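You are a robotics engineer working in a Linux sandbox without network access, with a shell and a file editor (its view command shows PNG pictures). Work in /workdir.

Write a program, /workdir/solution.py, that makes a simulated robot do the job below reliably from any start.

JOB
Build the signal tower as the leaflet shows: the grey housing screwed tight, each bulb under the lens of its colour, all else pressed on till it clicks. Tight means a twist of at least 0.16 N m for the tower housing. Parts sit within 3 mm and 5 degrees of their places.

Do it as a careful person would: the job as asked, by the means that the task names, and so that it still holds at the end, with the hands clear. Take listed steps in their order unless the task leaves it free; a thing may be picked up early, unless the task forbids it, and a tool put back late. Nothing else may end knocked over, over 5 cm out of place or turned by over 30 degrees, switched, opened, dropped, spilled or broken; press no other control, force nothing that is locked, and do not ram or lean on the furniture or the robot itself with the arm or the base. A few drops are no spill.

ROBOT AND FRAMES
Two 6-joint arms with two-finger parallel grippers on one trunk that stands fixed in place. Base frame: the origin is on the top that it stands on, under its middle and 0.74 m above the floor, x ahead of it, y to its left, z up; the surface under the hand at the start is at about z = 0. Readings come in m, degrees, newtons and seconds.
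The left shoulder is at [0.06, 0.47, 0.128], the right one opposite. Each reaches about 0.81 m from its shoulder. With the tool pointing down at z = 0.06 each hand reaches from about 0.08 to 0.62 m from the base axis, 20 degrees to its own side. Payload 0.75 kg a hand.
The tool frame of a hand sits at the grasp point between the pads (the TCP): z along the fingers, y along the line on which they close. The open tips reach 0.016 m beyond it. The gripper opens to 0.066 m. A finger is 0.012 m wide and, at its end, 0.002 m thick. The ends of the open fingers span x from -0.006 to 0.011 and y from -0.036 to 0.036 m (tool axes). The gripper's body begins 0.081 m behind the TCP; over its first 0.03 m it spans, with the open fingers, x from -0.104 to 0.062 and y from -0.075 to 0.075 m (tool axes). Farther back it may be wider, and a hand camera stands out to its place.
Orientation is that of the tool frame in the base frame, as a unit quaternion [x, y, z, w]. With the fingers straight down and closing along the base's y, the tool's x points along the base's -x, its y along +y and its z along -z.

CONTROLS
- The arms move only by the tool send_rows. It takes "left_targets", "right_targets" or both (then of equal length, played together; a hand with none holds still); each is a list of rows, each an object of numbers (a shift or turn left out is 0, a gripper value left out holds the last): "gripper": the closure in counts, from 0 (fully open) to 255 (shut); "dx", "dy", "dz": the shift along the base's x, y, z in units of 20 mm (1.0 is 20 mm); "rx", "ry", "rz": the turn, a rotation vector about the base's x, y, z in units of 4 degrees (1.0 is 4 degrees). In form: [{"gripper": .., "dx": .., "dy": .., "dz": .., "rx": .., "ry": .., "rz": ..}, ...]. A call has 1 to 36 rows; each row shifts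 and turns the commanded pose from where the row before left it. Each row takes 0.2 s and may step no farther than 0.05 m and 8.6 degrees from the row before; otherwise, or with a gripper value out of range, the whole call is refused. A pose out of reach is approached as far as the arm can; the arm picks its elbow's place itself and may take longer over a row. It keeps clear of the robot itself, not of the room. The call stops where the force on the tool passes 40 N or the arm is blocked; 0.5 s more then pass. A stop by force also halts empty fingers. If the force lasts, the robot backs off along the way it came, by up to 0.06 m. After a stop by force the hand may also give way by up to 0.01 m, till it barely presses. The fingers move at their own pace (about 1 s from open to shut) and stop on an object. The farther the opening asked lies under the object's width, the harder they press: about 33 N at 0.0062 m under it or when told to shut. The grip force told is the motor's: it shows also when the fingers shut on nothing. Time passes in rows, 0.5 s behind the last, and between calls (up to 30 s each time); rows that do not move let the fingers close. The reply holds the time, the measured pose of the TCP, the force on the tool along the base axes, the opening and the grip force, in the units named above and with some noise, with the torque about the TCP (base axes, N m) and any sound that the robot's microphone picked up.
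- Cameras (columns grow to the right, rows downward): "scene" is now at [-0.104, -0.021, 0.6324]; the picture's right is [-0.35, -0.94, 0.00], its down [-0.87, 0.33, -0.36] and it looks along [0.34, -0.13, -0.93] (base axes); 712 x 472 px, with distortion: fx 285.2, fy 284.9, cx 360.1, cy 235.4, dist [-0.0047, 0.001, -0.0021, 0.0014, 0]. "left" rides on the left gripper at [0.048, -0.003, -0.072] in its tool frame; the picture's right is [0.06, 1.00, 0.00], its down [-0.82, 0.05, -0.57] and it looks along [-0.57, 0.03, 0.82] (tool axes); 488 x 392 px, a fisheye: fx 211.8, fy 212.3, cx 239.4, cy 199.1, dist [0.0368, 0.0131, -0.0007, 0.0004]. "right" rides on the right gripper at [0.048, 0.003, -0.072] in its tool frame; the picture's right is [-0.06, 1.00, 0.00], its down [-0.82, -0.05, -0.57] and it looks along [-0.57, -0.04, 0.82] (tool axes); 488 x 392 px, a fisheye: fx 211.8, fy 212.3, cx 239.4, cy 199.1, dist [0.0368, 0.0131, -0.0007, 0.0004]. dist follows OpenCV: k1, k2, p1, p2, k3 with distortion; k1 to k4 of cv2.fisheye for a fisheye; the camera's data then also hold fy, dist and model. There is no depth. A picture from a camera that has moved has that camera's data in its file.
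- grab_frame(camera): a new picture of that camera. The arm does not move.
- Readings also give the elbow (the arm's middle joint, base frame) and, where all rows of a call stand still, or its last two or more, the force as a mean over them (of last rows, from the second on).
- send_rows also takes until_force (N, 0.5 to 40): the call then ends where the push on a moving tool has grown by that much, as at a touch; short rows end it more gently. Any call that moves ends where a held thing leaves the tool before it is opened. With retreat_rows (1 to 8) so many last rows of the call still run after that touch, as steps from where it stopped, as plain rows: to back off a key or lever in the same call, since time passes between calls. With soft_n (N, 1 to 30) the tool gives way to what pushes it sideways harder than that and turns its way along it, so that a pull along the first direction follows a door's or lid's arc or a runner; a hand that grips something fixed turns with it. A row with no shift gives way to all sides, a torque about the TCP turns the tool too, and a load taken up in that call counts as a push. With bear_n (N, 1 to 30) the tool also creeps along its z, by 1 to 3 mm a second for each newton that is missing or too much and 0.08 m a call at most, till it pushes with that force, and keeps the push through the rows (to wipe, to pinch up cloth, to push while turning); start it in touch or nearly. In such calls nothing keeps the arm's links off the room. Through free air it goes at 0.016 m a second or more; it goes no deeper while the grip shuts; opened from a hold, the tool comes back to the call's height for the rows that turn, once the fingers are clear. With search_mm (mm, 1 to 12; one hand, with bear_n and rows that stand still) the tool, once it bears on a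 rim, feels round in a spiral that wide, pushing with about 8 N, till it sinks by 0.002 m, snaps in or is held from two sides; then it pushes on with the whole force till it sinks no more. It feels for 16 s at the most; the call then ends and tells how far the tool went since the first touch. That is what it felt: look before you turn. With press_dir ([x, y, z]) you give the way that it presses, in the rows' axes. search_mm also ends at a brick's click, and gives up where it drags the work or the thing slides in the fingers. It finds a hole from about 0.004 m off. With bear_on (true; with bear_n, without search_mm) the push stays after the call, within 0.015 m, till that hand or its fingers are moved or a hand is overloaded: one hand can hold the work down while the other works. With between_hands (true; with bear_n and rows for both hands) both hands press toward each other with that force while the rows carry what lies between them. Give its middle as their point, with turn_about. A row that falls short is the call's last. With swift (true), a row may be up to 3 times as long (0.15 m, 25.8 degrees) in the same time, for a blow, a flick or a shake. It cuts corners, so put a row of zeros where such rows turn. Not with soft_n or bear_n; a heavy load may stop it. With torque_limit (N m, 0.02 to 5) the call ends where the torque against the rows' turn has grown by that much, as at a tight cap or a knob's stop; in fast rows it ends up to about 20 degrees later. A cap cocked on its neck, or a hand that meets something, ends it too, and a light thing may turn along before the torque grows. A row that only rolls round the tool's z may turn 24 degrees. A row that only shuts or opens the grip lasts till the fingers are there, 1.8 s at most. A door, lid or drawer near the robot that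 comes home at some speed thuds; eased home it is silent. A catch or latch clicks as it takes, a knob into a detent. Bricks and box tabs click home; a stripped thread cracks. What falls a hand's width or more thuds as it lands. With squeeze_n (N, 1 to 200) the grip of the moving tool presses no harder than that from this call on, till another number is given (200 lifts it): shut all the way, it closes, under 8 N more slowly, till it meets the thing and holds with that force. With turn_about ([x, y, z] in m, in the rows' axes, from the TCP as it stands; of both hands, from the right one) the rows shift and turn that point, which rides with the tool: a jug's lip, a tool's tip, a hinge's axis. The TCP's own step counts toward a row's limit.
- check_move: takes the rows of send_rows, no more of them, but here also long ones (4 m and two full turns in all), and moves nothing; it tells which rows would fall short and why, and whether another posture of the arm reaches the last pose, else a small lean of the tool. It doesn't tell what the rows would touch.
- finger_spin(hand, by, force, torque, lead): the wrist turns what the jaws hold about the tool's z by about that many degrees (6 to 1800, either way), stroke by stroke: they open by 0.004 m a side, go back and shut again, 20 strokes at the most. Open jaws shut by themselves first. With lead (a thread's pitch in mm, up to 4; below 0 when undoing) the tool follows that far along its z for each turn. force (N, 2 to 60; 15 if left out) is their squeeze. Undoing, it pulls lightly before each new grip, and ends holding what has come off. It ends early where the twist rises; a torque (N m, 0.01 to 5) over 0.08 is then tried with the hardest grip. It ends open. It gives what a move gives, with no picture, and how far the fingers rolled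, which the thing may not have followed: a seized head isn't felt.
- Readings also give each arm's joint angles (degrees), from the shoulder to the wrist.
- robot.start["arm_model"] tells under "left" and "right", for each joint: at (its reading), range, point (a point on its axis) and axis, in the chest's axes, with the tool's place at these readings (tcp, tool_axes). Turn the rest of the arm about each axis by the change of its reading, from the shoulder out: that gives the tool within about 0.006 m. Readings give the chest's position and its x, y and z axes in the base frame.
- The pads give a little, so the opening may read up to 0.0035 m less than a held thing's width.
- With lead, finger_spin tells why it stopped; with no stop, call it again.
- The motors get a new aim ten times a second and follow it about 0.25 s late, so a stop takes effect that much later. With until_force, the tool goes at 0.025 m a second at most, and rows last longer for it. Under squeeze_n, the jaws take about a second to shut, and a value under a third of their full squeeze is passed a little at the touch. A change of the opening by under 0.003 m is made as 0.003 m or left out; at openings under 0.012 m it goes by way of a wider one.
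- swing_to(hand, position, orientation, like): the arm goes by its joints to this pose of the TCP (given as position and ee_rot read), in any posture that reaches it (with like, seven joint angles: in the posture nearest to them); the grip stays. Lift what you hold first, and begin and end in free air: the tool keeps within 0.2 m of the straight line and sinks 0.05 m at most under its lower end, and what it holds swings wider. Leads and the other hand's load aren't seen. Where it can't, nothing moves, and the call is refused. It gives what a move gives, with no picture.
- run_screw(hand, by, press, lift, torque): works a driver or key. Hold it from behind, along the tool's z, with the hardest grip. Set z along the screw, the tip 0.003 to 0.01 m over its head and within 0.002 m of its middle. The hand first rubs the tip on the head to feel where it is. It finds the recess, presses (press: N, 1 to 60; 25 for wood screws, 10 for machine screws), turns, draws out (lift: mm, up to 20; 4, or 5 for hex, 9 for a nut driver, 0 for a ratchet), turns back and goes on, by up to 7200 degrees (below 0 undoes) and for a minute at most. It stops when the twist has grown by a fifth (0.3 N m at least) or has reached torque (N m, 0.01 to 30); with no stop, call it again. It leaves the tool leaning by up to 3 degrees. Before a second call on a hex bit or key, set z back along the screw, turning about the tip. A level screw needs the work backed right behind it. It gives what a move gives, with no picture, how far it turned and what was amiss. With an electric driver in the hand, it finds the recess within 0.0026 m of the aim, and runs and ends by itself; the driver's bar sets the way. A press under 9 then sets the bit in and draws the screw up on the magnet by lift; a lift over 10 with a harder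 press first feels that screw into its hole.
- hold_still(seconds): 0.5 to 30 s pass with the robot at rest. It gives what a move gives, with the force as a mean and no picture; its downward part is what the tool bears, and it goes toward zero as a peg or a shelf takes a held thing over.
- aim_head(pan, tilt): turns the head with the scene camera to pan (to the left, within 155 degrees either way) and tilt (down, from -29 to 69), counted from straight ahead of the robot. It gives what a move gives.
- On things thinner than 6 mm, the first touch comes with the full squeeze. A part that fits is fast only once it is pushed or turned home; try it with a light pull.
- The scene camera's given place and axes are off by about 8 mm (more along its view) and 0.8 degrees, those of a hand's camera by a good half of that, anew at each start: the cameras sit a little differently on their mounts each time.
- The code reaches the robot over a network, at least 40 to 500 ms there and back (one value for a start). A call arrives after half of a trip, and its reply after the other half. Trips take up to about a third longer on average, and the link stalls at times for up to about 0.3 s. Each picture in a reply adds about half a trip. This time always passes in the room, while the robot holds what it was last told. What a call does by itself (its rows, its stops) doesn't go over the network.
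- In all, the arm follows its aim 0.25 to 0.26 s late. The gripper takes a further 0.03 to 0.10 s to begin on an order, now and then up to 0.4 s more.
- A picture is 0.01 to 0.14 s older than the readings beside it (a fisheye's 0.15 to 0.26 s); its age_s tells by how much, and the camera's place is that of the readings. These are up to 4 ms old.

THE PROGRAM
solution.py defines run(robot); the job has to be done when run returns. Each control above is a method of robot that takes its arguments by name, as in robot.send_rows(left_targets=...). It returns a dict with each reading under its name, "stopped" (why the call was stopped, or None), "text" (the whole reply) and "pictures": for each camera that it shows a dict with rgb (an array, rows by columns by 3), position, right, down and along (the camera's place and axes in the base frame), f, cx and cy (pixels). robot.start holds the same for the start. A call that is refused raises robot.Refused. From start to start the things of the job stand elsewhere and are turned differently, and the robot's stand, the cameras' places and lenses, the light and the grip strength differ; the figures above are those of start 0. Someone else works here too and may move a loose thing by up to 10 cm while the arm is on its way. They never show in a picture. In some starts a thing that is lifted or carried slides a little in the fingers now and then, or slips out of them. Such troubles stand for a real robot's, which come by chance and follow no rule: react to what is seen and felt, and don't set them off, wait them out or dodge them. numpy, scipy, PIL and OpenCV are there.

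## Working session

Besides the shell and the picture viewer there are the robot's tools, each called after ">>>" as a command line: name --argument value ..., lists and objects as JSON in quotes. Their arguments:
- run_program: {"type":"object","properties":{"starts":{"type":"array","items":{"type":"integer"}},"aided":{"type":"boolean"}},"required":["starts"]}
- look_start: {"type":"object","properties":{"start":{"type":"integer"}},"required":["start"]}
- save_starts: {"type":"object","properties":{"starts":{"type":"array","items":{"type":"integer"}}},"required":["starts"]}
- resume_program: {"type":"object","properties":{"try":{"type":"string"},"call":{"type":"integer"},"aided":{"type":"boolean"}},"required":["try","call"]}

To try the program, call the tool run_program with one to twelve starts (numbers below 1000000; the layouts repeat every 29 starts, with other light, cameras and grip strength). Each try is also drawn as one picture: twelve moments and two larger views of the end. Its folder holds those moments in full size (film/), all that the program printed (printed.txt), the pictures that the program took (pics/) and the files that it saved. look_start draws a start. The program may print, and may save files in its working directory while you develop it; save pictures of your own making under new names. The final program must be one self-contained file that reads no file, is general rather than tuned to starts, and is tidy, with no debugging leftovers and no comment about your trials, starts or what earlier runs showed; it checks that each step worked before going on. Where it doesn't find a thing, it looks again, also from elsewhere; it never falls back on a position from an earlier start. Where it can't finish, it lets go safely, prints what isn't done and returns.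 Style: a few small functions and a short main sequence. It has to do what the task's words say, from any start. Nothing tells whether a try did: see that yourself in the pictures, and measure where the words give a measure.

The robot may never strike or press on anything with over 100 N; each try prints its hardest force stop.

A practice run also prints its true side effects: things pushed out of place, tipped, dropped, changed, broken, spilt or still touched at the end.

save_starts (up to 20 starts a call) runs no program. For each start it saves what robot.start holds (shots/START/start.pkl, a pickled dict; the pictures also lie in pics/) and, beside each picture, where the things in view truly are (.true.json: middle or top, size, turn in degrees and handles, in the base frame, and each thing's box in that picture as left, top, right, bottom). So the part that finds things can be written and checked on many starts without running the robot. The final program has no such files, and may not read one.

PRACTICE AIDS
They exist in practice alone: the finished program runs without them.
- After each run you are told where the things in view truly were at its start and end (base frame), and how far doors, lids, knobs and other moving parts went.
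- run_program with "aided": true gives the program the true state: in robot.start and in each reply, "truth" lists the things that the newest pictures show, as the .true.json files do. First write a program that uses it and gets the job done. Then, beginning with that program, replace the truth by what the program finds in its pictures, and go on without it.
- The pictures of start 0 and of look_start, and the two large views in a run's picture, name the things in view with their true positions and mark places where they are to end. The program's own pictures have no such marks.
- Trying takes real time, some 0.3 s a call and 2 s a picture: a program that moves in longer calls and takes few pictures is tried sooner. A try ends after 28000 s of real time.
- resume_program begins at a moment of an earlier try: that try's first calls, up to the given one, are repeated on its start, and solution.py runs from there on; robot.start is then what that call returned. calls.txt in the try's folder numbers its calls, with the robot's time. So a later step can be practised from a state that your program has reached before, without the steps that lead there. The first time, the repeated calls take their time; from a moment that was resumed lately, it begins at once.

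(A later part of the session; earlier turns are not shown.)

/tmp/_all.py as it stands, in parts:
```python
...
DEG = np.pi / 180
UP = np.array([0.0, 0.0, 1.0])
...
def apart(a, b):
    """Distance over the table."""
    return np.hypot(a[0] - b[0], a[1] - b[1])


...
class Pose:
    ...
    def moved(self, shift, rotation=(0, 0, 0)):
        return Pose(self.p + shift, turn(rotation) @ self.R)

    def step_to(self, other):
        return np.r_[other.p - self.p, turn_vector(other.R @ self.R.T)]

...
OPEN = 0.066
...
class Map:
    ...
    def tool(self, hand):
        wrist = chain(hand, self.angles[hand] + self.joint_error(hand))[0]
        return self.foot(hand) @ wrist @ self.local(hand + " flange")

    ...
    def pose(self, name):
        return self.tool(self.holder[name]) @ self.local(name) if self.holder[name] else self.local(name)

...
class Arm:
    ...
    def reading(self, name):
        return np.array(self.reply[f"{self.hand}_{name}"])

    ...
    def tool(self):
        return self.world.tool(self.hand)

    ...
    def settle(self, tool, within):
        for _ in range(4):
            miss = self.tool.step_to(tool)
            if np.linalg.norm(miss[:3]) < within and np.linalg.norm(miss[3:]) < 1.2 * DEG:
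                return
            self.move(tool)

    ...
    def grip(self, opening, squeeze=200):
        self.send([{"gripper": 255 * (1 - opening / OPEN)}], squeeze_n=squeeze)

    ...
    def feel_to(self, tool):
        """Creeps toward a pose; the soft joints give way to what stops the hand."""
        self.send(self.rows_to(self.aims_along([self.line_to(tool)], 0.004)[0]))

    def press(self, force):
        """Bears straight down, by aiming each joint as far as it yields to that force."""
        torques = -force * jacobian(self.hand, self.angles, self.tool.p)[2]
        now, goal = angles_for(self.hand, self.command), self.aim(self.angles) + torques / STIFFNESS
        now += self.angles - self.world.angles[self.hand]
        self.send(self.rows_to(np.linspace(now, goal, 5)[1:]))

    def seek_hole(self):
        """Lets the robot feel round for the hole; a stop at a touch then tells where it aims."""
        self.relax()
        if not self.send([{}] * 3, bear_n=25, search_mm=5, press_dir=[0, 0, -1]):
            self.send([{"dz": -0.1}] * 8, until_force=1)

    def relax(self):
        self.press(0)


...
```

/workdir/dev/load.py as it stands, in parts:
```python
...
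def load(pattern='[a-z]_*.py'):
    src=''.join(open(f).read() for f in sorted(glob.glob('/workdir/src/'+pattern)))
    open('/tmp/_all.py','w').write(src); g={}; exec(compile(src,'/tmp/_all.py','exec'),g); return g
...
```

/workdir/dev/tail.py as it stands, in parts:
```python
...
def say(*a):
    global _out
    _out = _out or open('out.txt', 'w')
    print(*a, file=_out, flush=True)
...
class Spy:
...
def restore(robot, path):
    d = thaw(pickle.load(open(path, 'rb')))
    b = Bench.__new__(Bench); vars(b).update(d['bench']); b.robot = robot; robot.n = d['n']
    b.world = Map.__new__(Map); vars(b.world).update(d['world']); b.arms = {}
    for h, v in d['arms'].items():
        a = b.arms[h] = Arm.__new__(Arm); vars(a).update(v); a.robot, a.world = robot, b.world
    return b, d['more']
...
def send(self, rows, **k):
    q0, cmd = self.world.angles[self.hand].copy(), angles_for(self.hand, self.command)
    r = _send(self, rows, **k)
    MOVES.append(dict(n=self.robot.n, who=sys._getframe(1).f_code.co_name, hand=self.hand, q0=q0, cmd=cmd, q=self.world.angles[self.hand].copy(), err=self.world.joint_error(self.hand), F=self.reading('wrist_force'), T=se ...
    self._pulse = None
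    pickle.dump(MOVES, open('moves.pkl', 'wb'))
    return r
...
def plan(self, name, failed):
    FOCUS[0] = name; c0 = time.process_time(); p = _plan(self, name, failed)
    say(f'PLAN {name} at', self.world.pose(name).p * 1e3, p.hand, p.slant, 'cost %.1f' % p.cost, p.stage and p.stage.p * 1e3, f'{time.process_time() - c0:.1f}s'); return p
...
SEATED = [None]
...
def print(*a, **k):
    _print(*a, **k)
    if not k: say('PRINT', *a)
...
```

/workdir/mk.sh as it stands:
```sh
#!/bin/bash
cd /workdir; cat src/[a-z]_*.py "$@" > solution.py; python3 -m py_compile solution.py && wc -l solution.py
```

>>> run_program --starts '[4]' --aided true

```text
start 4: the program ran to its end; ended at 527 s after 315 calls; force stops 2, the hardest at 47 N; side effects: none; picture: runs/016_start4/film.png
truly, at the start (base frame, m): tower housing middle [0.405, 0.101, 0.023], turned -154.0 degrees; green bulb middle [0.109, 0.046, 0.008], turned -139.0 degrees; green lens middle [0.368, 0.018, 0.023], turned -99.0 degrees; yellow bulb middle [0.086, 0.177, 0.008], turned -127.0 degrees; yellow lens middle [0.329, 0.247, 0.023], turned -51.0 degrees; red bulb middle [0.136, 0.027, 0.008], turned 17.0 degrees; red lens middle [0.254, 0.137, 0.023], turned 59.0 degrees; tower buzzer middle [0.146, 0.274, 0.016], turned -166.0 degrees; tower cover middle [0.201, -0.238, 0.009], turned 51.0 degrees; signal tower leaflet middle [0.592, 0.074, 0.133], turned -94.0 degrees; bulb block middle [0.24, 0.265, 0.008], turned -90.0 degrees
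truly, at the end (base frame, m): tower housing middle [0.22, 0.05, 0.045], turned 1.0 degrees; green lens middle [0.22, 0.05, 0.086], turned -101.0 degrees; yellow lens middle [0.22, 0.05, 0.126], turned -99.0 degrees; red lens middle [0.22, 0.05, 0.166], turned -152.0 degrees; tower buzzer middle [0.22, 0.05, 0.199], turned -93.0 degrees; tower cover middle [0.22, 0.05, 0.218], turned -143.0 degrees; bulb block middle [0.24, 0.265, 0.008], turned -90.0 degrees
The signal tower is built.
```

View /workdir/runs/016_start4/film.png

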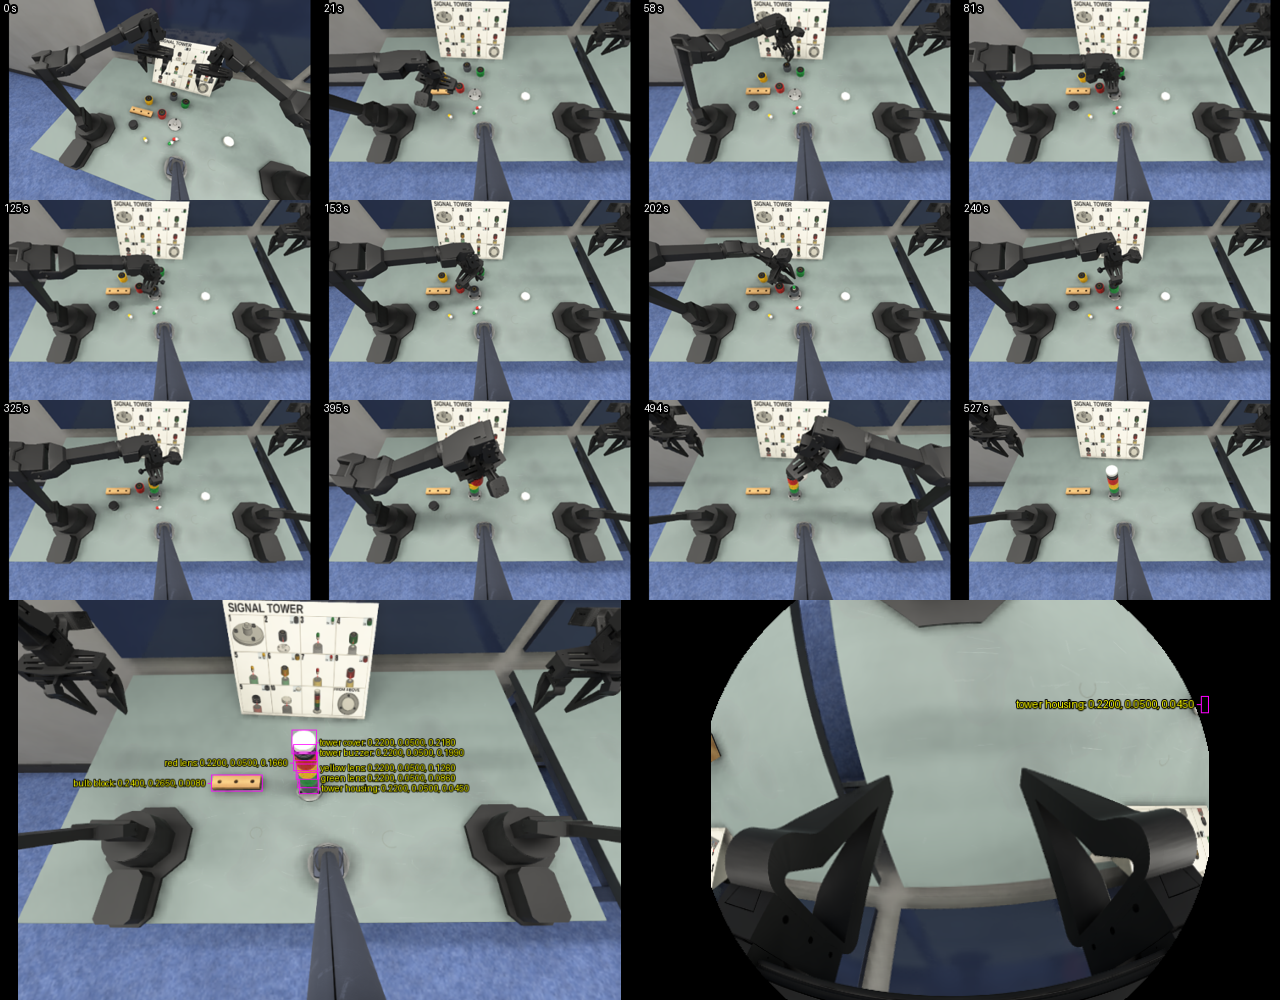

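```bash
cd /workdir; f=runs/016_start4/out.txt; grep -E "checkpoint|PLAN|PRINT|STIFF|END" $f | cut -c1-150; grep -E "^      at |snap|stopped|heard" $f | cut -c1-230
```

```text
== checkpoint housing call 21 t 49 real 130
PLAN housing at [410.4 105.8  -0. ] left 0 cost 1.1 None 0.0s
== checkpoint housing over call 42 t 84 real 237
   STIFF 0 1 [ 183 -169  -23   62   38  167] [449 -78 -42 120  64  -2]
   STIFF 0 -1 [-238 -183   -1 -115   12  258] [-720 -194 -122 -196  -22   50]
   STIFF 0 0 [   0 -179   -5  -89   15  235] [-122   55   57  -85   42   21]
   STIFF 1 1 [ -9   4  20 -74 -15 210] [-98 325 -11 -77 -88  14]
   STIFF 1 -1 [ -15 -370  -20  -53   36  190] [ -79 -383  276  -50  345   20]
   STIFF 1 0 [ -21 -170  -20  -40   38  168] [-51 198 495 -37 244  14]
   STIFF 2 1 [ -22 -103  114  -40  191  141] [-105  315 1180  -18  660    4]
   STIFF 2 -1 [ -21 -198 -220  -47  -31  130] [   -9  -884 -1151   -45  -383    14]
   STIFF 2 0 [ -25 -189   13  -36  -11  122] [-81  25 284   1 141  10]
   STIFF 3 1 [  45 -184    2  198    0  209] [ 209 -122  197  202  147   54]
   STIFF 3 -1 [-113 -183    2 -233    0   27] [-298   -9  195 -231  195  -38]
   STIFF 3 0 [ -52 -175  -10   26   16  126] [-136   43  394   19  207   13]
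   STIFF 4 1 [ -45 -189   15    3  380  112] [-28 -31 -81  29 -86  -5]
   STIFF 4 -1 [ -40 -136  -72   -7 -296   58] [-151  377 -261  -11 -452   13]
   STIFF 4 0 [ -31 -134  -73  -20  102   73] [-138 -182  -81    4   19   15]
== checkpoint green bulb call 83 t 153 real 435
PLAN green bulb at [122.6  32.3   8. ] left -45 cost 2.6 None 0.0s
== checkpoint green bulb over call 107 t 192 real 542
== checkpoint green lens call 114 t 201 real 576
PLAN green lens at [372.4  20.2   0. ] left 0 cost 0.1 None 0.0s
== checkpoint green lens over call 137 t 233 real 677
== checkpoint yellow bulb call 143 t 240 real 713
PLAN yellow bulb at [ 77.  163.5   8. ] left 58 cost 2.7 None 0.0s
== checkpoint yellow bulb over call 167 t 275 real 852
== checkpoint yellow lens call 174 t 293 real 962
PLAN yellow lens at [330.8 250.   -0. ] left 0 cost 0.1 None 0.0s
== checkpoint yellow lens over call 198 t 327 real 1115
== checkpoint red bulb call 204 t 334 real 1155
PLAN red bulb at [144.1  10.9   8. ] left 45 cost 3.1 None 0.0s
== checkpoint red bulb over call 224 t 366 real 1312
== checkpoint red lens call 230 t 374 real 1357
PLAN red lens at [256.6 138.7   0. ] left 15 cost 0.5 None 0.0s
== checkpoint red lens over call 251 t 408 real 1532
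== checkpoint buzzer call 258 t 428 real 1663
PLAN buzzer at [147.1 275.2  -0. ] left 15 cost 0.4 None 0.0s
== checkpoint buzzer over call 279 t 460 real 1808
== checkpoint cover call 285 t 468 real 1851
PLAN cover at [ 207.1 -236.4    0. ] right 15 cost 0.5 None 0.0s
== checkpoint cover over call 307 t 504 real 1979
PRINT The signal tower is built.
END real 2110
      at [ 1.4 -1.   7. ] [-0.4 -0.1  0. ] feel_to 
  #57 t123 l 15r roll<screw_on {'torque_limit': 0.25} F [-0.3  3.3 -0.1] Tz -0.24 w 48.6 stopped in row 4 (left hand): the torque grew by the amount asked; the commanded pose is now the measured one
  #78 t147 l 3r screw_on<add_part  F [0.2 1.6 0.8] Tz -0.06 w 48.1 stopped in row 3 (left hand): the force on the tool passed its limit at 47 N (the readings are from after the 
      at [ 1.4 -0.4  1.4] [0.1 0.2 0.6] feel_to 
      at [1.3 0.4 0.8] [ 0.2 -0.5  0. ] press (15,)
  #110 t197 l 4r press<press_home  F [-1.7  0.7 -6. ] Tz 0.13 w 14.8 stopped in row 4 (left hand): the force on the tool passed its limit at 42 N (the readings are from after the  heard: snap
      at [ 2.1  3.4 -4.1] [ 1.  -1.9 -0.5] press (25,)
      at [ 2.2  3.3 -4.1] [ 1.  -1.7 -0.3] press (0,)
      at [0.8 1.  2.1] [ 0.1 -0.2  0. ] feel_to 
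  #139 t236 l 4r press<press_home  F [  5.7 -11.   23. ] Tz 0.01 w 48.6  heard: snap
      at [0.5 1.9 0.4] [-0.  -0.3  0.1] press (15,)
      at [0.5 1.9 0.6] [-0.1 -0.2  0.1] press (0,)
      at [0.7 0.5 4.2] [-0.3  0.3  0.4] feel_to 
      at [0.7 0.4 4.6] [-0.3  0.3  0.4] press (0,)
  #170 t288 l 3r seek_hole<press_home {'bear_n': 25, 'search_mm': 5, 'press_dir': [0, 0, -1]} F [-0.3  0.2 -0.6] Tz 0.08 w 14.8 stopped in row 3 (left hand): it sank and bears again, or is held from two sides; the commanded pose i
      at [0.7 0.3 2.4] [-3.8  0.3  0.1] seek_hole 
      at [0.6 0.4 2.4] [-3.8  0.4  0.2] press (0,)
      at [0.7 1.2 1.7] [ 0.2  0.  -0.2] feel_to 
  #200 t330 l 4r press<press_home  F [ 2.4 -7.  23.3] Tz 0.03 w 48.9  heard: snap
      at [0.7 2.  0.7] [ 0.2  0.  -0.1] press (15,)
      at [0.7 2.  0.9] [ 0.2  0.  -0.1] press (0,)
      at [-0.1 -0.2  3.5] [-0.3  0.   0.4] feel_to 
  #226 t369 l 4r press<press_home  F [ 3.7 -9.2 30.1] Tz -0.07 w 14.8  heard: snap
      at [0.4 0.2 2.2] [-0.  -1.4  0.2] press (15,)
      at [ 0.2 -0.   2.3] [-0.  -1.4  0.2] press (0,)
      at [ 0.7 -1.6  6.2] [-0.9 -0.2 -0.2] feel_to 
      at [ 0.7 -1.5  6.3] [-0.9 -0.2 -0.2] press (0,)
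  #254 t423 l 3r seek_hole<press_home {'bear_n': 25, 'search_mm': 5, 'press_dir': [0, 0, -1]} F [ 0.  -6.7  5.7] Tz 0.07 w 49.1 stopped in row 3 (left hand): it sank and bears again, or is held from two sides; the commanded pose i
      at [ 3.  -0.4 -5.4] [ 4.3 -0.8  1.4] seek_hole 
      at [ 3.2 -0.2 -5.4] [ 4.3 -0.8  1.3] press (0,)
      at [ 0.1 -0.1  2.5] [-0.6 -0.1  0. ] feel_to 
  #281 t463 l 4r press<press_home  F [  3.1 -10.2  28.1] Tz -0.02 w 48.4  heard: snap
      at [-0.2  0.9  1.1] [-0.3 -0.4 -0.1] press (15,)
      at [-0.   0.9  1.2] [-0.4 -0.4 -0.1] press (0,)
      at [ 0.2 -2.7  4. ] [ 0.  -0.1 -0.2] feel_to 
      at [ 0.  -2.9  4.4] [ 0.2 -0.2 -0.2] press (0,)
  #310 t515 r 3r seek_hole<press_home {'bear_n': 25, 'search_mm': 5, 'press_dir': [0, 0, -1]} F [0.6 8.  8. ] Tz -0.02 w 48.6 stopped in row 3 (right hand): it sank and bears again, or is held from two sides; the commanded pose is
      at [ 3.7 -3.7 -1.1] [ 6.8 -2.8 -0.1] seek_hole 
      at [ 3.6 -3.8 -1. ] [ 6.8 -2.9  0. ] press (0,)
```

```bash
cd /workdir; f=runs/016_start4/out.txt; grep -E "seek_hole<" $f | cut -c200-400; for p in "green bulb" "yellow bulb" "red lens" "cover"; do echo "---- $p"; grep -B14 -A12 "checkpoint $p over" $f | cut -c1-215; done
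```

```text
two sides; the commanded pose is now th the left tool went since the first touch: [-0.0005, 0.0001, -0.0018] heard: snap
two sides; the commanded pose is now th the left tool went since the first touch: [0.0023, 0.0012, -0.0119] heard: snap, pop
wo sides; the commanded pose is now t the right tool went since the first touch: [0.0037, -0.0011, -0.0028] heard: snap
---- green bulb
      miss [ 2.5 -1.6  2. ] dq [  7  -4 -17 -40 -50  37] q [-54   6 116 -54  41  88] sync 
  #101 t186 l 4r follow<move  F [ 1.5 -2.5 -1. ] Tz 0.14 w 14.8 
      miss [ 1.1 -0.1 -1.7] dq [ 10  30 -10   0  -4  -6] q [-54   7 117 -57  40  91] sync 
  #102 t187 l 3r follow<move  F [ 1.  -1.8 -2.1] Tz 0.00 w 14.8 
      miss [-0.5  0.2 -1.2] dq [  4  13  12 -34   7  67] q [-54   7 117 -57  40  91] sync 
  #103 LOOK left 0.3s gl:0.93 gb:0.82[3.5 1.  1.1]tilt 0.1/1.0 hou:0.90[ 3.2  0.9 -0.3]tilt 0.2/0.0 bas:0.85 rb:0.84 | held gb [ 4.5  0.  11.7] sl -43.9 y 0.0 slip 0.79 0.0
  #104 t189 l 4r follow<move  F [ 1.6 -2.9 -2. ] Tz 0.15 w 14.8 
      miss [ 1.6  0.1 -0.3] dq [ 12   7  -9  17 -13 -49] q [-54   8 118 -58  39  92] sync 
  #105 t190 l 3r follow<move  F [ 1.8 -3.6 -1. ] Tz 0.00 w 14.8 
      miss [-1.1  1.   0.4] dq [  5 -22  33 -42  10  67] q [-54   8 118 -58  39  92] sync 
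  #106 t191 l 3r follow<move  F [ 1.   0.7 -2.3] Tz -0.13 w 14.8 
      miss [-0.8  1.8 -0.7] dq [  9 -17  31   8  14  -7] q [-54   8 118 -58  39  92] sync 
  #107 t192 l 3r follow<move  F [-0.3 -0.9 -0.8] Tz 0.11 w 14.8 
      miss [-0.7  0.5 -0.1] dq [ -6 -14  23 -12 -15 -13] q [-54   8 118 -58  39  92] sync 
== checkpoint green bulb over call 107 t 192 real 542
  #108 t194 l 5r feel_to<press_home  F [0.6 0.3 3.9] Tz -0.17 w 14.8 
      at [ 1.4 -0.4  1.4] [0.1 0.2 0.6] feel_to 
  #109 t196 l 4r press<press_home  F [  5.1 -13.1  23.4] Tz 0.00 w 14.8 
      at [1.3 0.4 0.8] [ 0.2 -0.5  0. ] press (15,)
  #110 t197 l 4r press<press_home  F [-1.7  0.7 -6. ] Tz 0.13 w 14.8 stopped in row 4 (left hand): the force on the tool passed its limit at 42 N (the readings are from after the  heard: snap
      at [ 2.1  3.4 -4.1] [ 1.  -1.9 -0.5] press (25,)
  #111 t198 l 4r press<relax  F [ 1.7  1.4 -6.9] Tz -0.03 w 14.8 
      at [ 2.2  3.3 -4.1] [ 1.  -1.7 -0.3] press (0,)
  #112 t199 l 1r grip<add_part  F [-1.2  1.8 -3. ] Tz 0.07 w 29.9 
  #113 t201 l 7r follow<move  F [ 3.2 -3.7  1. ] Tz -0.15 w 29.9 
      miss [-1.6 -3.2  5. ] dq [ -22  -23  -26 -100   -5   -6] q [-55   3 113 -48  44  80] sync [-0.  -1.8  3.3 -0.7  0.5  0.5]
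  #114 LOOK left 0.2s gl:0.95 gb:0.89[3.3 1.1 1.3]tilt 0.1/0.0 hou:1.00[ 3.2  0.9 -0.3]tilt 0.2/0.0 rb:0.90 cov:0.75
---- yellow bulb
      miss [-0.1  0.2  1.2] dq [ -9 -42   7  42 -32   1] q [-45  26  88 -57  90 -62] sync 
  #161 t268 l 4r follow<move  F [-2.5  1.8 -3. ] Tz 0.17 w 14.8 
      miss [ 0.9 -1.4 -3.4] dq [  1  63 -19 -22 -13 -12] q [-45  27  89 -57  89 -60] sync 
  #162 t270 l 4r follow<move  F [ 1.2 -0.2 -1.7] Tz -0.12 w 14.8 
      miss [-0.7  0.4 -1.6] dq [ -1  20  14 -11  11  20] q [-45  27  89 -57  89 -60] sync 
  #163 LOOK left 0.2s yb:0.91[4.  1.4 0.6]tilt 0.7/2.0 hou:0.76 bas:0.87 cov:0.78 | held yb [ 5.   0.  10.7] sl 59.7 y -0.0 slip 0.87 0.0
  #164 t271 l 3r follow<move  F [ 2.3 -0.9  0.1] Tz -0.06 w 14.8 
      miss [ 0.9 -1.   2.1] dq [ -5  -3 -55  18  15  -5] q [-45  28  89 -57  88 -60] sync 
  #165 t273 l 3r follow<move  F [ 2.5 -1.  -0.4] Tz 0.11 w 14.8 
      miss [ 0.6 -1.3  0.1] dq [ -2   7 -14 -15 -20 -16] q [-45  28  89 -57  88 -60] sync 
  #166 t274 l 3r follow<move  F [-3.7  4.5 -1.3] Tz 0.22 w 14.8 
      miss [-0.4  0.1  0.8] dq [  1 -28  31 -14 -23  -5] q [-45  28  89 -57  88 -60] sync 
  #167 t275 l 3r follow<move  F [-3.5  2.6 -1.8] Tz 0.12 w 14.8 
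      miss [ 0.1  0.7 -0.3] dq [ 3 -4  4 18  2 13] q [-45  28  89 -57  88 -60] sync 
== checkpoint yellow bulb over call 167 t 275 real 852
  #168 t277 l 5r feel_to<press_home  F [ 2.7 -1.1  6.9] Tz -0.08 w 14.8 
      at [0.7 0.5 4.2] [-0.3  0.3  0.4] feel_to 
  #169 t278 l 4r press<relax  F [-4.9  3.5 -1.4] Tz 0.12 w 14.8 
      at [0.7 0.4 4.6] [-0.3  0.3  0.4] press (0,)
  #170 t288 l 3r seek_hole<press_home {'bear_n': 25, 'search_mm': 5, 'press_dir': [0, 0, -1]} F [-0.3  0.2 -0.6] Tz 0.08 w 14.8 stopped in row 3 (left hand): it sank and bears again, or is held from two sides; the c
      at [0.7 0.3 2.4] [-3.8  0.3  0.1] seek_hole 
  #171 t290 l 4r press<relax  F [ 0.2 -2.6 -2.1] Tz 0.17 w 14.8 
      at [0.6 0.4 2.4] [-3.8  0.4  0.2] press (0,)
  #172 t291 l 1r grip<add_part  F [-0.4 -0.4  0.3] Tz 0.17 w 29.9 
  #173 t293 l 7r follow<move  F [-2.1  1.2 -1.2] Tz 0.16 w 29.9 
      miss [ 0.4  1.1 -1.9] dq [ 12  40 -12   6  49  -2] q [-45  23  87 -59  92 -63] sync [ 0.1  0.8 -1.4  0.2  0.4 -0.3]
  #174 LOOK left 0.2s gl:0.90[ 3.3  1.3 -1. ]tilt 0.1/0.0 yb:0.86[3.2 1.7 1.2]tilt 0.3/0.0 hou:0.82 bas:0.90 rb:0.95 cov:0.81
---- red lens
  #244 LOOK left 0.4s rl:0.98[3.3 1.3 0.6]tilt 0.4/0.0 yl:0.97 rb:0.99[3.6 1.7 1.3]tilt 0.1/0.0 buz:1.00 | held rl [ 4.4  0.  11.5] sl 15.0 y 0.1 slip 0.98 0.0
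  #245 t400 l 7r follow<move  F [ 0.2 -3.7 -0.2] Tz 0.00 w 48.9 
      miss [-0.3 -0.4 -1.2] dq [  2  32 -27 -16  29 -35] q [-76  21  62  15 101  76] sync 
  #246 t402 l 6r follow<move  F [ 0.4  0.7 -2.2] Tz -0.12 w 48.9 
      miss [-0.2 -0.8  1.3] dq [ -1  -8 -16 -11  -9  22] q [-76  21  70  14  93  74] sync 
  #247 LOOK left 0.4s rl:0.99[3.8 1.4 0.2]tilt 0.1/0.0 buz:1.00 | held rl [ 4.5  0.  11.5] sl 14.9 y 0.2 slip 0.98 0.0
  #248 t404 l 4r follow<move  F [-0.8  2.9 -2.8] Tz -0.01 w 48.9 
      miss [0.  1.2 0.6] dq [ -1 -20  23  13   6 -15] q [-76  21  71  14  92  74] sync 
  #249 t405 l 3r follow<move  F [ 1.7 -2.  -0.6] Tz -0.03 w 48.9 
      miss [ 0.5 -0.8  1.3] dq [ -3  -8 -13  13 -15 -27] q [-76  21  71  14  92  74] sync 
  #250 t406 l 3r follow<move  F [-1.3  4.1 -2.6] Tz 0.08 w 48.9 
      miss [-1.1  2.7 -1.5] dq [ -1 -14  53 -10  26  -2] q [-76  21  71  14  92  74] sync 
  #251 t408 l 4r follow<move  F [-2.4  5.5 -4.4] Tz -0.03 w 48.9 
      miss [ 0.  -0.4 -1. ] dq [  3  18 -10  -8   4  50] q [-76  21  71  14  92  74] sync 
== checkpoint red lens over call 251 t 408 real 1532
  #252 t410 l 5r feel_to<press_home  F [ 2.4 -9.   8.5] Tz 0.05 w 48.9 
      at [ 0.7 -1.6  6.2] [-0.9 -0.2 -0.2] feel_to 
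  #253 t411 l 4r press<relax  F [-0.5  1.4 -2.5] Tz -0.07 w 48.9 
      at [ 0.7 -1.5  6.3] [-0.9 -0.2 -0.2] press (0,)
  #254 t423 l 3r seek_hole<press_home {'bear_n': 25, 'search_mm': 5, 'press_dir': [0, 0, -1]} F [ 0.  -6.7  5.7] Tz 0.07 w 49.1 stopped in row 3 (left hand): it sank and bears again, or is held from two sides; the c
      at [ 3.  -0.4 -5.4] [ 4.3 -0.8  1.4] seek_hole 
  #255 t424 l 4r press<relax  F [-1.4  6.6 -4.4] Tz 0.00 w 49.1 
      at [ 3.2 -0.2 -5.4] [ 4.3 -0.8  1.3] press (0,)
  #256 t426 l 1r grip<add_part  F [ 2.8 -6.8  2.7] Tz 0.06 w 66.0 
  #257 t428 l 7r follow<move  F [ 0.3 -0.1 -0.6] Tz 0.03 w 66.0 
      miss [ 1.6 -0.3 -0.7] dq [ 21  40 -50  -2  30  20] q [-76  25  56  17 107  77] sync [ 0.4 -0.8 -0.4  0.2  0.1 -0.1]
  #258 LOOK left 0.1s rl:0.87[3.5 1.7 0.1]tilt 0.3/0.0 buz:0.99 fin:1.00
---- cover
  #300 LOOK right 0.2s cov:0.82[ 2.1  1.8 -1.5]tilt 0.2/0.0 buz:0.98[ 2.1  1.1 -0.1]tilt 0.3/0.0 bas:0.96 | held cov [ 2.8  0.1 11.4] sl 14.7 y -0.1 slip 0.77 0.0
  #301 t497 r 7r follow<move  F [-2.5 -9.1 -7.7] Tz 0.02 w 48.6 
      miss [-1.6 -1.8  1.6] dq [ 13 -58  70  -1  -5  13] q [  76   33   36   -7   98 -151] sync 
  #302 t498 r 4r follow<move  F [ 0.2  0.8 -1.8] Tz 0.00 w 48.6 
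      miss [-0.9 -0.8 -1.6] dq [  4 -23  67   9 -22  -2] q [  76   31   43   -7   93 -150] sync 
  #303 LOOK right 0.2s cov:0.73[ 2.4  1.4 -2.1]tilt 0.2/0.0 buz:0.95[ 2.5  1.4 -0.4]tilt 0.4/0.0 bas:0.86 | held cov [ 2.8  0.  11.4] sl 14.7 y -0.1 slip 0.69 0.0
  #304 t500 r 3r follow<move  F [-1.9 -6.8 -5.4] Tz 0.02 w 48.6 
      miss [0.  0.5 2. ] dq [  5  17 -65 -11  34  -2] q [  76   31   44   -7   92 -150] sync 
  #305 t501 r 3r follow<move  F [ 2.1 10.9  5.3] Tz -0.02 w 48.6 
      miss [0.5 1.2 2. ] dq [  4   7 -44 -16  -8  15] q [  76   31   44   -7   92 -150] sync 
  #306 t502 r 3r follow<move  F [ -2.7 -10.5  -6.1] Tz 0.08 w 48.6 
      miss [-1.2  0.4  2.9] dq [  1  15 -84  33  57 -23] q [  76   31   44   -7   92 -150] sync 
  #307 t504 r 4r follow<move  F [2.1 8.5 3.6] Tz -0.05 w 48.6 
      miss [ 0.7 -0.1 -1.2] dq [  1  -2  29 -25 -21  18] q [  76   31   44   -7   92 -150] sync 
== checkpoint cover over call 307 t 504 real 1979
  #308 t505 r 4r feel_to<press_home  F [ 4.4 15.5  8.1] Tz 0.02 w 48.6 
      at [ 0.2 -2.7  4. ] [ 0.  -0.1 -0.2] feel_to 
  #309 t506 r 4r press<relax  F [2.1 9.8 5. ] Tz -0.04 w 48.6 
      at [ 0.  -2.9  4.4] [ 0.2 -0.2 -0.2] press (0,)
  #310 t515 r 3r seek_hole<press_home {'bear_n': 25, 'search_mm': 5, 'press_dir': [0, 0, -1]} F [0.6 8.  8. ] Tz -0.02 w 48.6 stopped in row 3 (right hand): it sank and bears again, or is held from two sides; the co
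      at [ 3.7 -3.7 -1.1] [ 6.8 -2.8 -0.1] seek_hole 
  #311 t517 r 4r press<relax  F [0.  0.1 2.1] Tz 0.03 w 48.6 
      at [ 3.6 -3.8 -1. ] [ 6.8 -2.9  0. ] press (0,)
  #312 t518 r 1r grip<add_part  F [-1.8 -6.9 -4.1] Tz 0.06 w 65.8 
  #313 t520 r 7r follow<move  F [1.5 9.9 4.5] Tz -0.04 w 65.8 
      miss [-0.5  0.  -5.2] dq [  2  26  43   8   6 -27] q [  76   26   44   -8   90 -151] sync [ 0.1 -0.4 -2.6 -0.5  0.   0.2]
  #314 LOOK right 0.1s cov:0.93[ 2.3  2.6 -2.6]tilt 0.3/0.0 fin:1.00
```

```bash
cd /workdir; python3 - <<'EOF'
import pickle,glob
prev={}
for f in sorted(glob.glob('runs/016_start4/look_*.pkl')):
    d=pickle.load(open(f,'rb')); out=[]
    for n,t in d['truth'].items():
        c=t['centre']
        if abs(c[0]-0.22)<0.003 and abs(c[1]-0.05)<0.003:
            k=(tuple(c),t.get('tilt'),tuple(t.get('foot_top_z',())),t.get('yaw'))
            if prev.get(n)!=k: out.append(f"{n} {k}")
            prev[n]=k
    if out: print(f[-7:-4],*out)
EOF
grep -n -i "pop" runs/016_start4/calls.txt | head; ls runs/016_start4 | grep -v "look_\|ck_"; sed -n 250,258p runs/016_start4/calls.txt | cut -c1-200; sed -n '/checkpoint housing over/,/STIFF 0 1/p' runs/016_start4/out.txt | grep -v miss | cut -c1-110 | tail -16
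```

```text
040 tower housing ((0.218, 0.051, 0.057), 0, (0.035, 0.08), 2.0)
083 tower housing ((0.22, 0.05, 0.045), 0, (0.022, 0.067), 1.0)
103 green bulb ((0.218, 0.05, 0.089), 1, (0.072, 0.106), 14.0)
114 green bulb ((0.22, 0.05, 0.077), 0, (0.06, 0.094), 16.0)
134 green lens ((0.219, 0.05, 0.098), 0, (0.076, 0.121), -100.0)
143 green lens ((0.22, 0.05, 0.085), 0, (0.062, 0.107), -100.0)
163 yellow bulb ((0.219, 0.051, 0.127), 2, (0.109, 0.144), 19.0)
174 yellow bulb ((0.22, 0.05, 0.117), 0, (0.1, 0.134), 19.0)
194 yellow lens ((0.219, 0.049, 0.137), 1, (0.114, 0.16), -96.0)
204 yellow lens ((0.22, 0.05, 0.125), 0, (0.102, 0.147), -97.0)
222 red bulb ((0.22, 0.051, 0.167), 1, (0.15, 0.185), 131.0)
230 red bulb ((0.22, 0.05, 0.157), 0, (0.14, 0.174), 131.0)
258 red lens ((0.22, 0.05, 0.165), 0, (0.142, 0.187), -150.0)
275 tower buzzer ((0.22, 0.05, 0.211), 0, (0.195, 0.226), -91.0)
285 tower buzzer ((0.22, 0.05, 0.198), 0, (0.182, 0.213), -91.0)
303 tower cover ((0.219, 0.049, 0.23), 0, (0.221, 0.238), -144.0)
314 green lens ((0.22, 0.05, 0.086), 0, (0.063, 0.108), -101.0) yellow lens ((0.22, 0.05, 0.126), 0, (0.103, 0.148), -99.0) red lens ((0.22, 0.05, 0.166), 0, (0.144, 0.189), -152.0) tower buzzer ((0.22, 0.05, 0.199), 0, (0.184, 0.215), -93.0) tower cover ((0.22, 0.05, 0.218), 0, (0.21, 0.227), -143.0)
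calls.txt
film
film.png
moves.pkl
out.txt
pics
printed.txt
solution.py
250 406.5 s send_rows
251 407.9 s send_rows
252 409.6 s send_rows
253 411.0 s send_rows
254 422.8 s send_rows
255 424.3 s send_rows
256 426.1 s send_rows
257 428.1 s send_rows
258 428.2 s grab_frame
  #52 t110 l 1r grip<screw_on {'squeeze_n': 14} F [ 1.7  0.8 -0.2] Tz -0.03 w 49.4 
  #53 t114 l 15r roll<screw_on {'torque_limit': 0.25} F [ 2.3 -6.9 -1.7] Tz 0.03 w 49.4 
  #54 t118 l 16r roll<screw_on  F [ 1.4 -1.2 -0.3] Tz 0.00 w 66.0 
  #55 t120 l 4r follow<move  F [ 0.2 -0.6 -0.6] Tz 0.00 w 66.0 
  #56 t122 l 1r grip<screw_on {'squeeze_n': 14} F [ 3.  -4.7 -0.1] Tz 0.02 w 49.1 
  #57 t123 l 15r roll<screw_on {'torque_limit': 0.25} F [-0.3  3.3 -0.1] Tz -0.24 w 48.6 stopped in row 4 (lef
  #58 t125 l 3r roll<screw_on  F [ 1.5 -5.1  1.6] Tz 0.02 w 65.8 
  #59 t126 l 4r follow<move  F [ 2.7 -6.   0.7] Tz 0.00 w 65.8 
  #60 t128 l 1r grip<screw_on  F [ 2.2 -3.6 -1.1] Tz -0.06 w 48.4 
  #61 t129 l 1r roll<screw_on  F [  6.5 -11.4   0.4] Tz 0.35 w 48.4 
  #62 t129 l 1r roll<screw_on  F [  6.6 -10.9   0. ] Tz 0.35 w 48.4 
  #63 t130 l 1r roll<screw_on  F [ 5.7 -9.  -1.1] Tz 0.40 w 48.4 
  #64 t131 l 1r roll<screw_on  F [ 3.6 -4.8  0.5] Tz 0.86 w 48.4 
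  #65 t132 l 1r roll<add_part  F [ 3.  -1.8 -0.2] Tz 0.49 w 48.1 
  #66 t133 l 3r screw_on<add_part  F [-9.7 -2.8 -3.5] Tz 0.01 w 48.1 
   STIFF 0 1 [ 183 -169  -23   62   38  167] [449 -78 -42 120  64  -2]
```

```bash
cd /workdir; grep -n -o -E "^  #[0-9]+ .*heard.*" runs/016_start4/out.txt | sed -E 's/\{.*heard/ .. heard/; s/F \[.*heard/ .. heard/' | cut -c1-100; python3 - <<'EOF'
import pickle,glob
for f in sorted(glob.glob('runs/016_start4/look_*.pkl')):
    k=int(f[-7:-4])
    if k<225: continue
    d=pickle.load(open(f,'rb'))
    print(k,d['camera'],' '.join(f"{n.replace('tower ','')}:{t['foot_top_z'][0]*1e3:.0f}" for n,t in d['truth'].items() if abs(t['centre'][0]-0.22)<0.004 and abs(t['centre'][1]-0.05)<0.004))
EOF
sed -n '/^  #310/,$p' runs/016_start4/out.txt | cut -c1-150
```

```text
177:  #110 t197 l 4r press<press_home   .. heard: snap
228:  #139 t236 l 4r press<press_home   .. heard: snap
283:  #170 t288 l 3r seek_hole<press_home  .. heard: snap
336:  #200 t330 l 4r press<press_home   .. heard: snap
381:  #226 t369 l 4r press<press_home   .. heard: snap
429:  #254 t423 l 3r seek_hole<press_home  .. heard: snap, pop
476:  #281 t463 l 4r press<press_home   .. heard: snap
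527:  #310 t515 r 3r seek_hole<press_home  .. heard: snap
230 left housing:22 green bulb:60 green lens:62 yellow bulb:100 yellow lens:102 red bulb:140
231 scene housing:22 green bulb:60 green lens:62 yellow bulb:100 yellow lens:102 red bulb:140
233 left housing:22 green bulb:60 green lens:62 yellow bulb:100 yellow lens:102 red bulb:140
235 left housing:22 green bulb:60 green lens:62 yellow bulb:100 yellow lens:102 red bulb:140
237 left housing:22 green bulb:60 green lens:62 yellow bulb:100 yellow lens:102 red bulb:140
240 left housing:22 green bulb:60 green lens:62 yellow bulb:100 yellow lens:102 red bulb:140
244 left housing:22 green bulb:60 green lens:62 yellow bulb:100 yellow lens:102 red bulb:140
247 left housing:22 green bulb:60 green lens:62 yellow bulb:100 yellow lens:102 red bulb:140 red lens:156
258 left housing:22 green bulb:60 green lens:62 yellow bulb:100 yellow lens:102 red bulb:140 red lens:142
259 scene housing:22 green bulb:60 green lens:62 yellow bulb:100 yellow lens:102 red bulb:140 red lens:142
261 left housing:22 green bulb:60 green lens:62 yellow bulb:100 yellow lens:102 red bulb:140 red lens:142
263 left housing:22 green bulb:60 green lens:62 yellow bulb:100 yellow lens:102 red bulb:140 red lens:142
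266 left housing:22 green bulb:60 green lens:62 yellow bulb:100 yellow lens:102 red bulb:140 red lens:142
269 left housing:22 green bulb:60 green lens:62 yellow bulb:100 yellow lens:102 red bulb:140 red lens:142
272 left housing:22 green bulb:60 green lens:62 yellow bulb:100 yellow lens:102 red bulb:140 red lens:142
275 left housing:22 green bulb:60 green lens:62 yellow bulb:100 yellow lens:102 red bulb:140 red lens:142 buzzer:195
285 left housing:22 green bulb:60 green lens:62 yellow bulb:100 yellow lens:102 red bulb:140 red lens:142 buzzer:182
286 scene housing:22 green bulb:60 green lens:62 yellow bulb:100 yellow lens:102 red bulb:140 red lens:142 buzzer:182
289 right housing:22 green lens:62 yellow lens:102 red lens:142 buzzer:182
291 right housing:22 green lens:62 yellow lens:102 red lens:142 buzzer:182
294 right housing:22 green lens:62 yellow lens:102 red lens:142 buzzer:182
297 right housing:22 green lens:62 yellow lens:102 red lens:142 buzzer:182
300 right housing:22 green lens:62 yellow lens:102 red lens:142 buzzer:182
303 right housing:22 green lens:62 yellow lens:102 red lens:142 buzzer:182 cover:221
314 right housing:22 green lens:63 yellow lens:103 red lens:144 buzzer:184 cover:210
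  #310 t515 r 3r seek_hole<press_home {'bear_n': 25, 'search_mm': 5, 'press_dir': [0, 0, -1]} F [0.6 8.  8. ] Tz -0.02 w 48.6 stopped in row 3 (right 
      at [ 3.7 -3.7 -1.1] [ 6.8 -2.8 -0.1] seek_hole 
  #311 t517 r 4r press<relax  F [0.  0.1 2.1] Tz 0.03 w 48.6 
      at [ 3.6 -3.8 -1. ] [ 6.8 -2.9  0. ] press (0,)
  #312 t518 r 1r grip<add_part  F [-1.8 -6.9 -4.1] Tz 0.06 w 65.8 
  #313 t520 r 7r follow<move  F [1.5 9.9 4.5] Tz -0.04 w 65.8 
      miss [-0.5  0.  -5.2] dq [  2  26  43   8   6 -27] q [  76   26   44   -8   90 -151] sync [ 0.1 -0.4 -2.6 -0.5  0.   0.2]
  #314 LOOK right 0.1s cov:0.93[ 2.3  2.6 -2.6]tilt 0.3/0.0 fin:1.00
PRINT The signal tower is built.
  #315 t527 r 33r follow<go  F [ 2.5  0.8 -0.6] Tz 0.02 w 65.8 
      miss [ 2.   1.1 -1.3] dq [ 37  28   3 -10 -43  27] q [  0 -25 110   0  95   0] sync [ 1.3  0.1 -1.2 -0.1 -0.1 -0.1]
END real 2110
```

```bash
cd /workdir; cat > dev/x4.py <<'EOF'
def feet(b, tag=''):
    b.robot.grab_frame(camera='scene'); T = b.robot.truth; base = b.world.pose('base').p
    say('   FEET', tag, ' '.join(f"{n.replace('tower ', '')}:{t['foot_top_z'][0] * 1e3:.0f}/{t.get('tilt')}" for n, t in T.items() if apart(t['centre'], base) < 0.02))
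def run(robot):
    b, more = restore(Spy(robot), '/workdir/runs/016_start4/ck_cover_over.pkl'); plan, st = more['plan'], more['st']; SEATED[0] = st
    arm = b.arms[plan.hand]
    feet(b, 'start'); arm.feel_to(st); arm.seek_hole(); feet(b, 'search'); arm.relax(); feet(b, 'relax'); arm.grip(OPEN); feet(b, 'open')
    arm.settle(st, 0.001); arm.grip(0); feet(b, 'regrip')
    for f in (8, 15, 20): arm.press(f); feet(b, 'press %d' % f)
    arm.relax()
    for f in (-4, -7, -10, -14):
        arm.press(f); feet(b, 'pull %d' % f)
        if arm.tool.p[2] > st.p[2] + 0.005: break
EOF
./mk.sh dev/tail.py dev/x4.py
```

```text
1783 solution.py
```

>>> resume_program --try "016_start4" --call 307 --aided true

```text
start 4: the program ran to its end; ended at 543 s after 25 calls; force stops 3, the hardest at 47 N; side effects: tower buzzer is still touched; tower cover is still touched; picture: runs/017_start4/film.png
truly, at the start (base frame, m): tower housing middle [0.405, 0.101, 0.023], turned -154.0 degrees; green bulb middle [0.109, 0.046, 0.008], turned -139.0 degrees; green lens middle [0.368, 0.018, 0.023], turned -99.0 degrees; yellow bulb middle [0.086, 0.177, 0.008], turned -127.0 degrees; yellow lens middle [0.329, 0.247, 0.023], turned -51.0 degrees; red bulb middle [0.136, 0.027, 0.008], turned 17.0 degrees; red lens middle [0.254, 0.137, 0.023], turned 59.0 degrees; tower buzzer middle [0.146, 0.274, 0.016], turned -166.0 degrees; tower cover middle [0.201, -0.238, 0.009], turned 51.0 degrees; signal tower leaflet middle [0.592, 0.074, 0.133], turned -94.0 degrees; bulb block middle [0.24, 0.265, 0.008], turned -90.0 degrees
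truly, at the end (base frame, m): tower housing middle [0.22, 0.05, 0.045], turned 1.0 degrees; green bulb middle [0.22, 0.05, 0.077], turned 16.0 degrees; green lens middle [0.22, 0.05, 0.086], turned -98.0 degrees; yellow bulb middle [0.22, 0.05, 0.119], turned 21.0 degrees; yellow lens middle [0.22, 0.05, 0.126], turned -95.0 degrees; red bulb middle [0.22, 0.05, 0.159], turned 133.0 degrees; red lens middle [0.22, 0.046, 0.174], turned -150.0 degrees; tower buzzer middle [0.219, 0.044, 0.207], turned -91.0 degrees; tower cover middle [0.218, 0.043, 0.226], turned -145.0 degrees; bulb block middle [0.24, 0.265, 0.008], turned -90.0 degrees; signal tower leaflet middle [0.592, 0.074, 0.133], turned -94.0 degrees
```

```bash
cd /workdir; sed -E 's/stopped in row [0-9]+ \(\w+ hand\): //; s/; the commanded pose[^h]*(h[^e][^h]*)*//' runs/017_start4/out.txt | cut -c1-260
```

```text
   FEET start housing:22/0 green bulb:60/0 green lens:62/0 yellow bulb:100/0 yellow lens:102/0 red bulb:140/0 red lens:142/0 buzzer:182/0 cover:217/0
  #309 t505 r 4r feel_to<run  F [ 4.3 16.   8.4] Tz -0.03 w 48.6 
      at [-0.1 -3.   4.1] [ 0.1 -0.2 -0.2] feel_to 
  #310 t506 r 4r press<relax  F [ 3.5 12.8  6.5] Tz -0.02 w 48.6 
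      at [ 0.  -2.3  3.7] [ 0.2 -0.3 -0.2] press (0,)
  #311 t524 r 3r seek_hole<run {'bear_n': 25, 'search_mm': 5, 'press_dir': [0, 0, -1]} F [ 0.  -9.9  5.9] Tz 0.07 w 48.6  the right tool went since the first touch: [-0.0047, -0.0007, -0.0029]
  #312 t525 r 8r seek_hole<run {'until_force': 1} F [2.2 9.8 7. ] Tz -0.02 w 48.6 the force on the tool changed by as much as was asked
      at [-3.5 -2.4  1.3] [ 3.  -1.5 -0.7] seek_hole 
   FEET search housing:22/0 green bulb:60/0 green lens:63/1 yellow bulb:101/1 yellow lens:103/1 red bulb:141/1 red lens:143/1 buzzer:183/1 cover:211/1
  #314 t526 r 4r press<relax  F [0.8 3.3 4.4] Tz 0.00 w 48.6 
      at [-3.5 -2.6  1.4] [ 2.9 -1.6 -0.7] press (0,)
   FEET relax housing:22/0 green bulb:60/0 green lens:63/1 yellow bulb:101/1 yellow lens:103/1 red bulb:141/1 red lens:143/1 buzzer:183/1 cover:211/1
  #316 t528 r 1r grip<<module>  F [1.8 8.6 5.1] Tz -0.03 w 65.5 
   FEET open housing:22/0 green bulb:60/0 green lens:63/0 yellow bulb:101/0 yellow lens:103/0 red bulb:141/0 red lens:143/0 buzzer:184/0 cover:211/0
  #318 t530 r 4r follow<move  F [-0.7 -7.1 -4.2] Tz -0.04 w 65.5 
      miss [-0.9 -0.9 -3.5] dq [ 2 25 14 12 36  6] q [  76   30   47   -7   90 -150] sync [-0.7 -0.8 -1.8 -0.4  0.2 -0.1]
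  #319 t531 r 4r follow<move  F [-1.7 -6.4 -3.2] Tz 0.01 w 65.5 
      miss [ 0.1 -0.2 -1.2] dq [ -5  32 -36   9  45 -11] q [  76   30   47   -7   90 -150] sync 
  #320 t532 r 3r follow<move  F [ 3.4 10.6  5.2] Tz -0.01 w 65.5 
      miss [ 0.2  1.1 -4.4] dq [  1  25  42  -2 -48  -3] q [  76   30   47   -7   90 -150] sync [-0.  -0.1 -1.5 -0.1  0.   0. ]
  #321 t534 r 4r follow<move  F [0.7 6.5 3.5] Tz -0.01 w 65.5 
      miss [0.2 1.1 0.2] dq [ -6   8 -15  17 -19  -5] q [  76   30   47   -7   90 -150] sync 
  #322 t535 r 1r grip<<module>  F [1.4 5.6 1.9] Tz -0.01 w 48.6 
   FEET regrip housing:22/0 green bulb:60/0 green lens:63/0 yellow bulb:101/0 yellow lens:103/0 red bulb:141/0 red lens:143/0 buzzer:184/0 cover:211/0
  #324 t537 r 4r press<run  F [ 1.7  6.8 17.2] Tz 0.03 w 48.6 
      at [-0.1 -1.1 -0.5] [0.1 0.2 0.1] press (8,)
   FEET press 8 housing:22/0 green bulb:60/0 green lens:63/1 yellow bulb:101/1 yellow lens:103/1 red bulb:141/1 red lens:143/1 buzzer:183/1 cover:210/0
  #326 t538 r 4r press<run  F [ 4.8 15.1 32.9] Tz -0.07 w 48.6  heard: snap
      at [-2.7 -4.2 -1.7] [-0.5  0.9  0.1] press (15,)
   FEET press 15 housing:22/0 green bulb:60/0 green lens:62/2 yellow bulb:101/2 yellow lens:102/2 red bulb:141/2 red lens:142/2 buzzer:182/2 cover:208/2
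  #328 t540 r 4r press<run  F [-1.2 -1.   2.5] Tz -0.01 w 48.6 the force on the tool passed its limit at 40 N (the readings are from after the heard: pop
      at [-3.5 -6.7 -2.6] [-0.9  1.3  0.1] press (20,)
   FEET press 20 housing:22/0 green bulb:60/0 green lens:62/4 yellow bulb:101/4 yellow lens:102/4 red bulb:141/4 red lens:142/4 buzzer:182/4 cover:208/4
  #330 t542 r 4r press<relax  F [-2.9 -5.8  0.8] Tz 0.01 w 48.6 
      at [-3.1 -6.7 -2. ] [-0.9  1.1  0.1] press (0,)
  #331 t543 r 4r press<run  F [-2.6 -8.8 -6.9] Tz 0.01 w 48.6 
      at [-1.3 -5.9  5.2] [-0.2  0.7  0.3] press (-4,)
   FEET pull -4 housing:22/0 green bulb:60/0 green lens:63/0 yellow bulb:102/0 yellow lens:103/0 red bulb:142/0 red lens:149/5 buzzer:189/5 cover:215/5
```

```bash
cd /workdir; cat > dev/x4.py <<'EOF'
def feet(b, tag=''):
    b.robot.grab_frame(camera='scene'); T = b.robot.truth; base = b.world.pose('base').p
    say('   FEET', tag, ' '.join(f"{n.replace('tower ', '')}:{t['foot_top_z'][0] * 1e3:.0f}/{t.get('tilt')}" for n, t in T.items() if apart(t['centre'], base) < 0.02 and 'bulb' not in n))
def at(arm):
    d = SEATED[0].step_to(arm.tool); say('      at', d[:3] * 1e3, d[3:] / DEG, 'mean', arm.reply.get(arm.hand + '_mean force'), 'T', arm.reading('torque') * 10)
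def run(robot):
    b, more = restore(Spy(robot), '/workdir/runs/016_start4/ck_cover_over.pkl'); plan, st = more['plan'], more['st']; SEATED[0] = st
    arm = b.arms[plan.hand]
    arm.feel_to(st.moved(UP * 0.003)); feet(b, 'feel')
    for f in (8, 15, 22):
        arm.send([{}] * 10, bear_n=f, soft_n=1, press_dir=[0, 0, -1]); at(arm); feet(b, 'bear %d' % f)
    say(arm.reply['text'][-500:])
    arm.send([{}] * 3); at(arm)
    arm.send([{}] * 8, bear_n=3, soft_n=1, press_dir=[0, 0, 1]); at(arm); feet(b, 'pull')
    arm.send([{}] * 10, bear_n=22, soft_n=1, press_dir=[0, 0, -1]); at(arm); feet(b, 'bear')
    arm.grip(OPEN); at(arm); feet(b, 'open')
EOF
./mk.sh dev/tail.py dev/x4.py
```

```text
1786 solution.py
```

>>> resume_program --try "016_start4" --call 307 --aided true

```text
start 4: the program ran to its end; ended at 521 s after 15 calls; force stops 0; side effects: none; picture: runs/018_start4/film.png
truly, at the start (base frame, m): tower housing middle [0.405, 0.101, 0.023], turned -154.0 degrees; green bulb middle [0.109, 0.046, 0.008], turned -139.0 degrees; green lens middle [0.368, 0.018, 0.023], turned -99.0 degrees; yellow bulb middle [0.086, 0.177, 0.008], turned -127.0 degrees; yellow lens middle [0.329, 0.247, 0.023], turned -51.0 degrees; red bulb middle [0.136, 0.027, 0.008], turned 17.0 degrees; red lens middle [0.254, 0.137, 0.023], turned 59.0 degrees; tower buzzer middle [0.146, 0.274, 0.016], turned -166.0 degrees; tower cover middle [0.201, -0.238, 0.009], turned 51.0 degrees; signal tower leaflet middle [0.592, 0.074, 0.133], turned -94.0 degrees; bulb block middle [0.24, 0.265, 0.008], turned -90.0 degrees
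truly, at the end (base frame, m): tower housing middle [0.22, 0.05, 0.045], turned 1.0 degrees; green lens middle [0.22, 0.05, 0.086], turned -100.0 degrees; yellow lens middle [0.22, 0.05, 0.126], turned -97.0 degrees; red lens middle [0.22, 0.05, 0.166], turned -150.0 degrees; tower buzzer middle [0.22, 0.05, 0.199], turned -91.0 degrees; tower cover middle [0.22, 0.05, 0.218], turned -144.0 degrees; bulb block middle [0.24, 0.265, 0.008], turned -90.0 degrees; signal tower leaflet middle [0.592, 0.074, 0.133], turned -94.0 degrees
```

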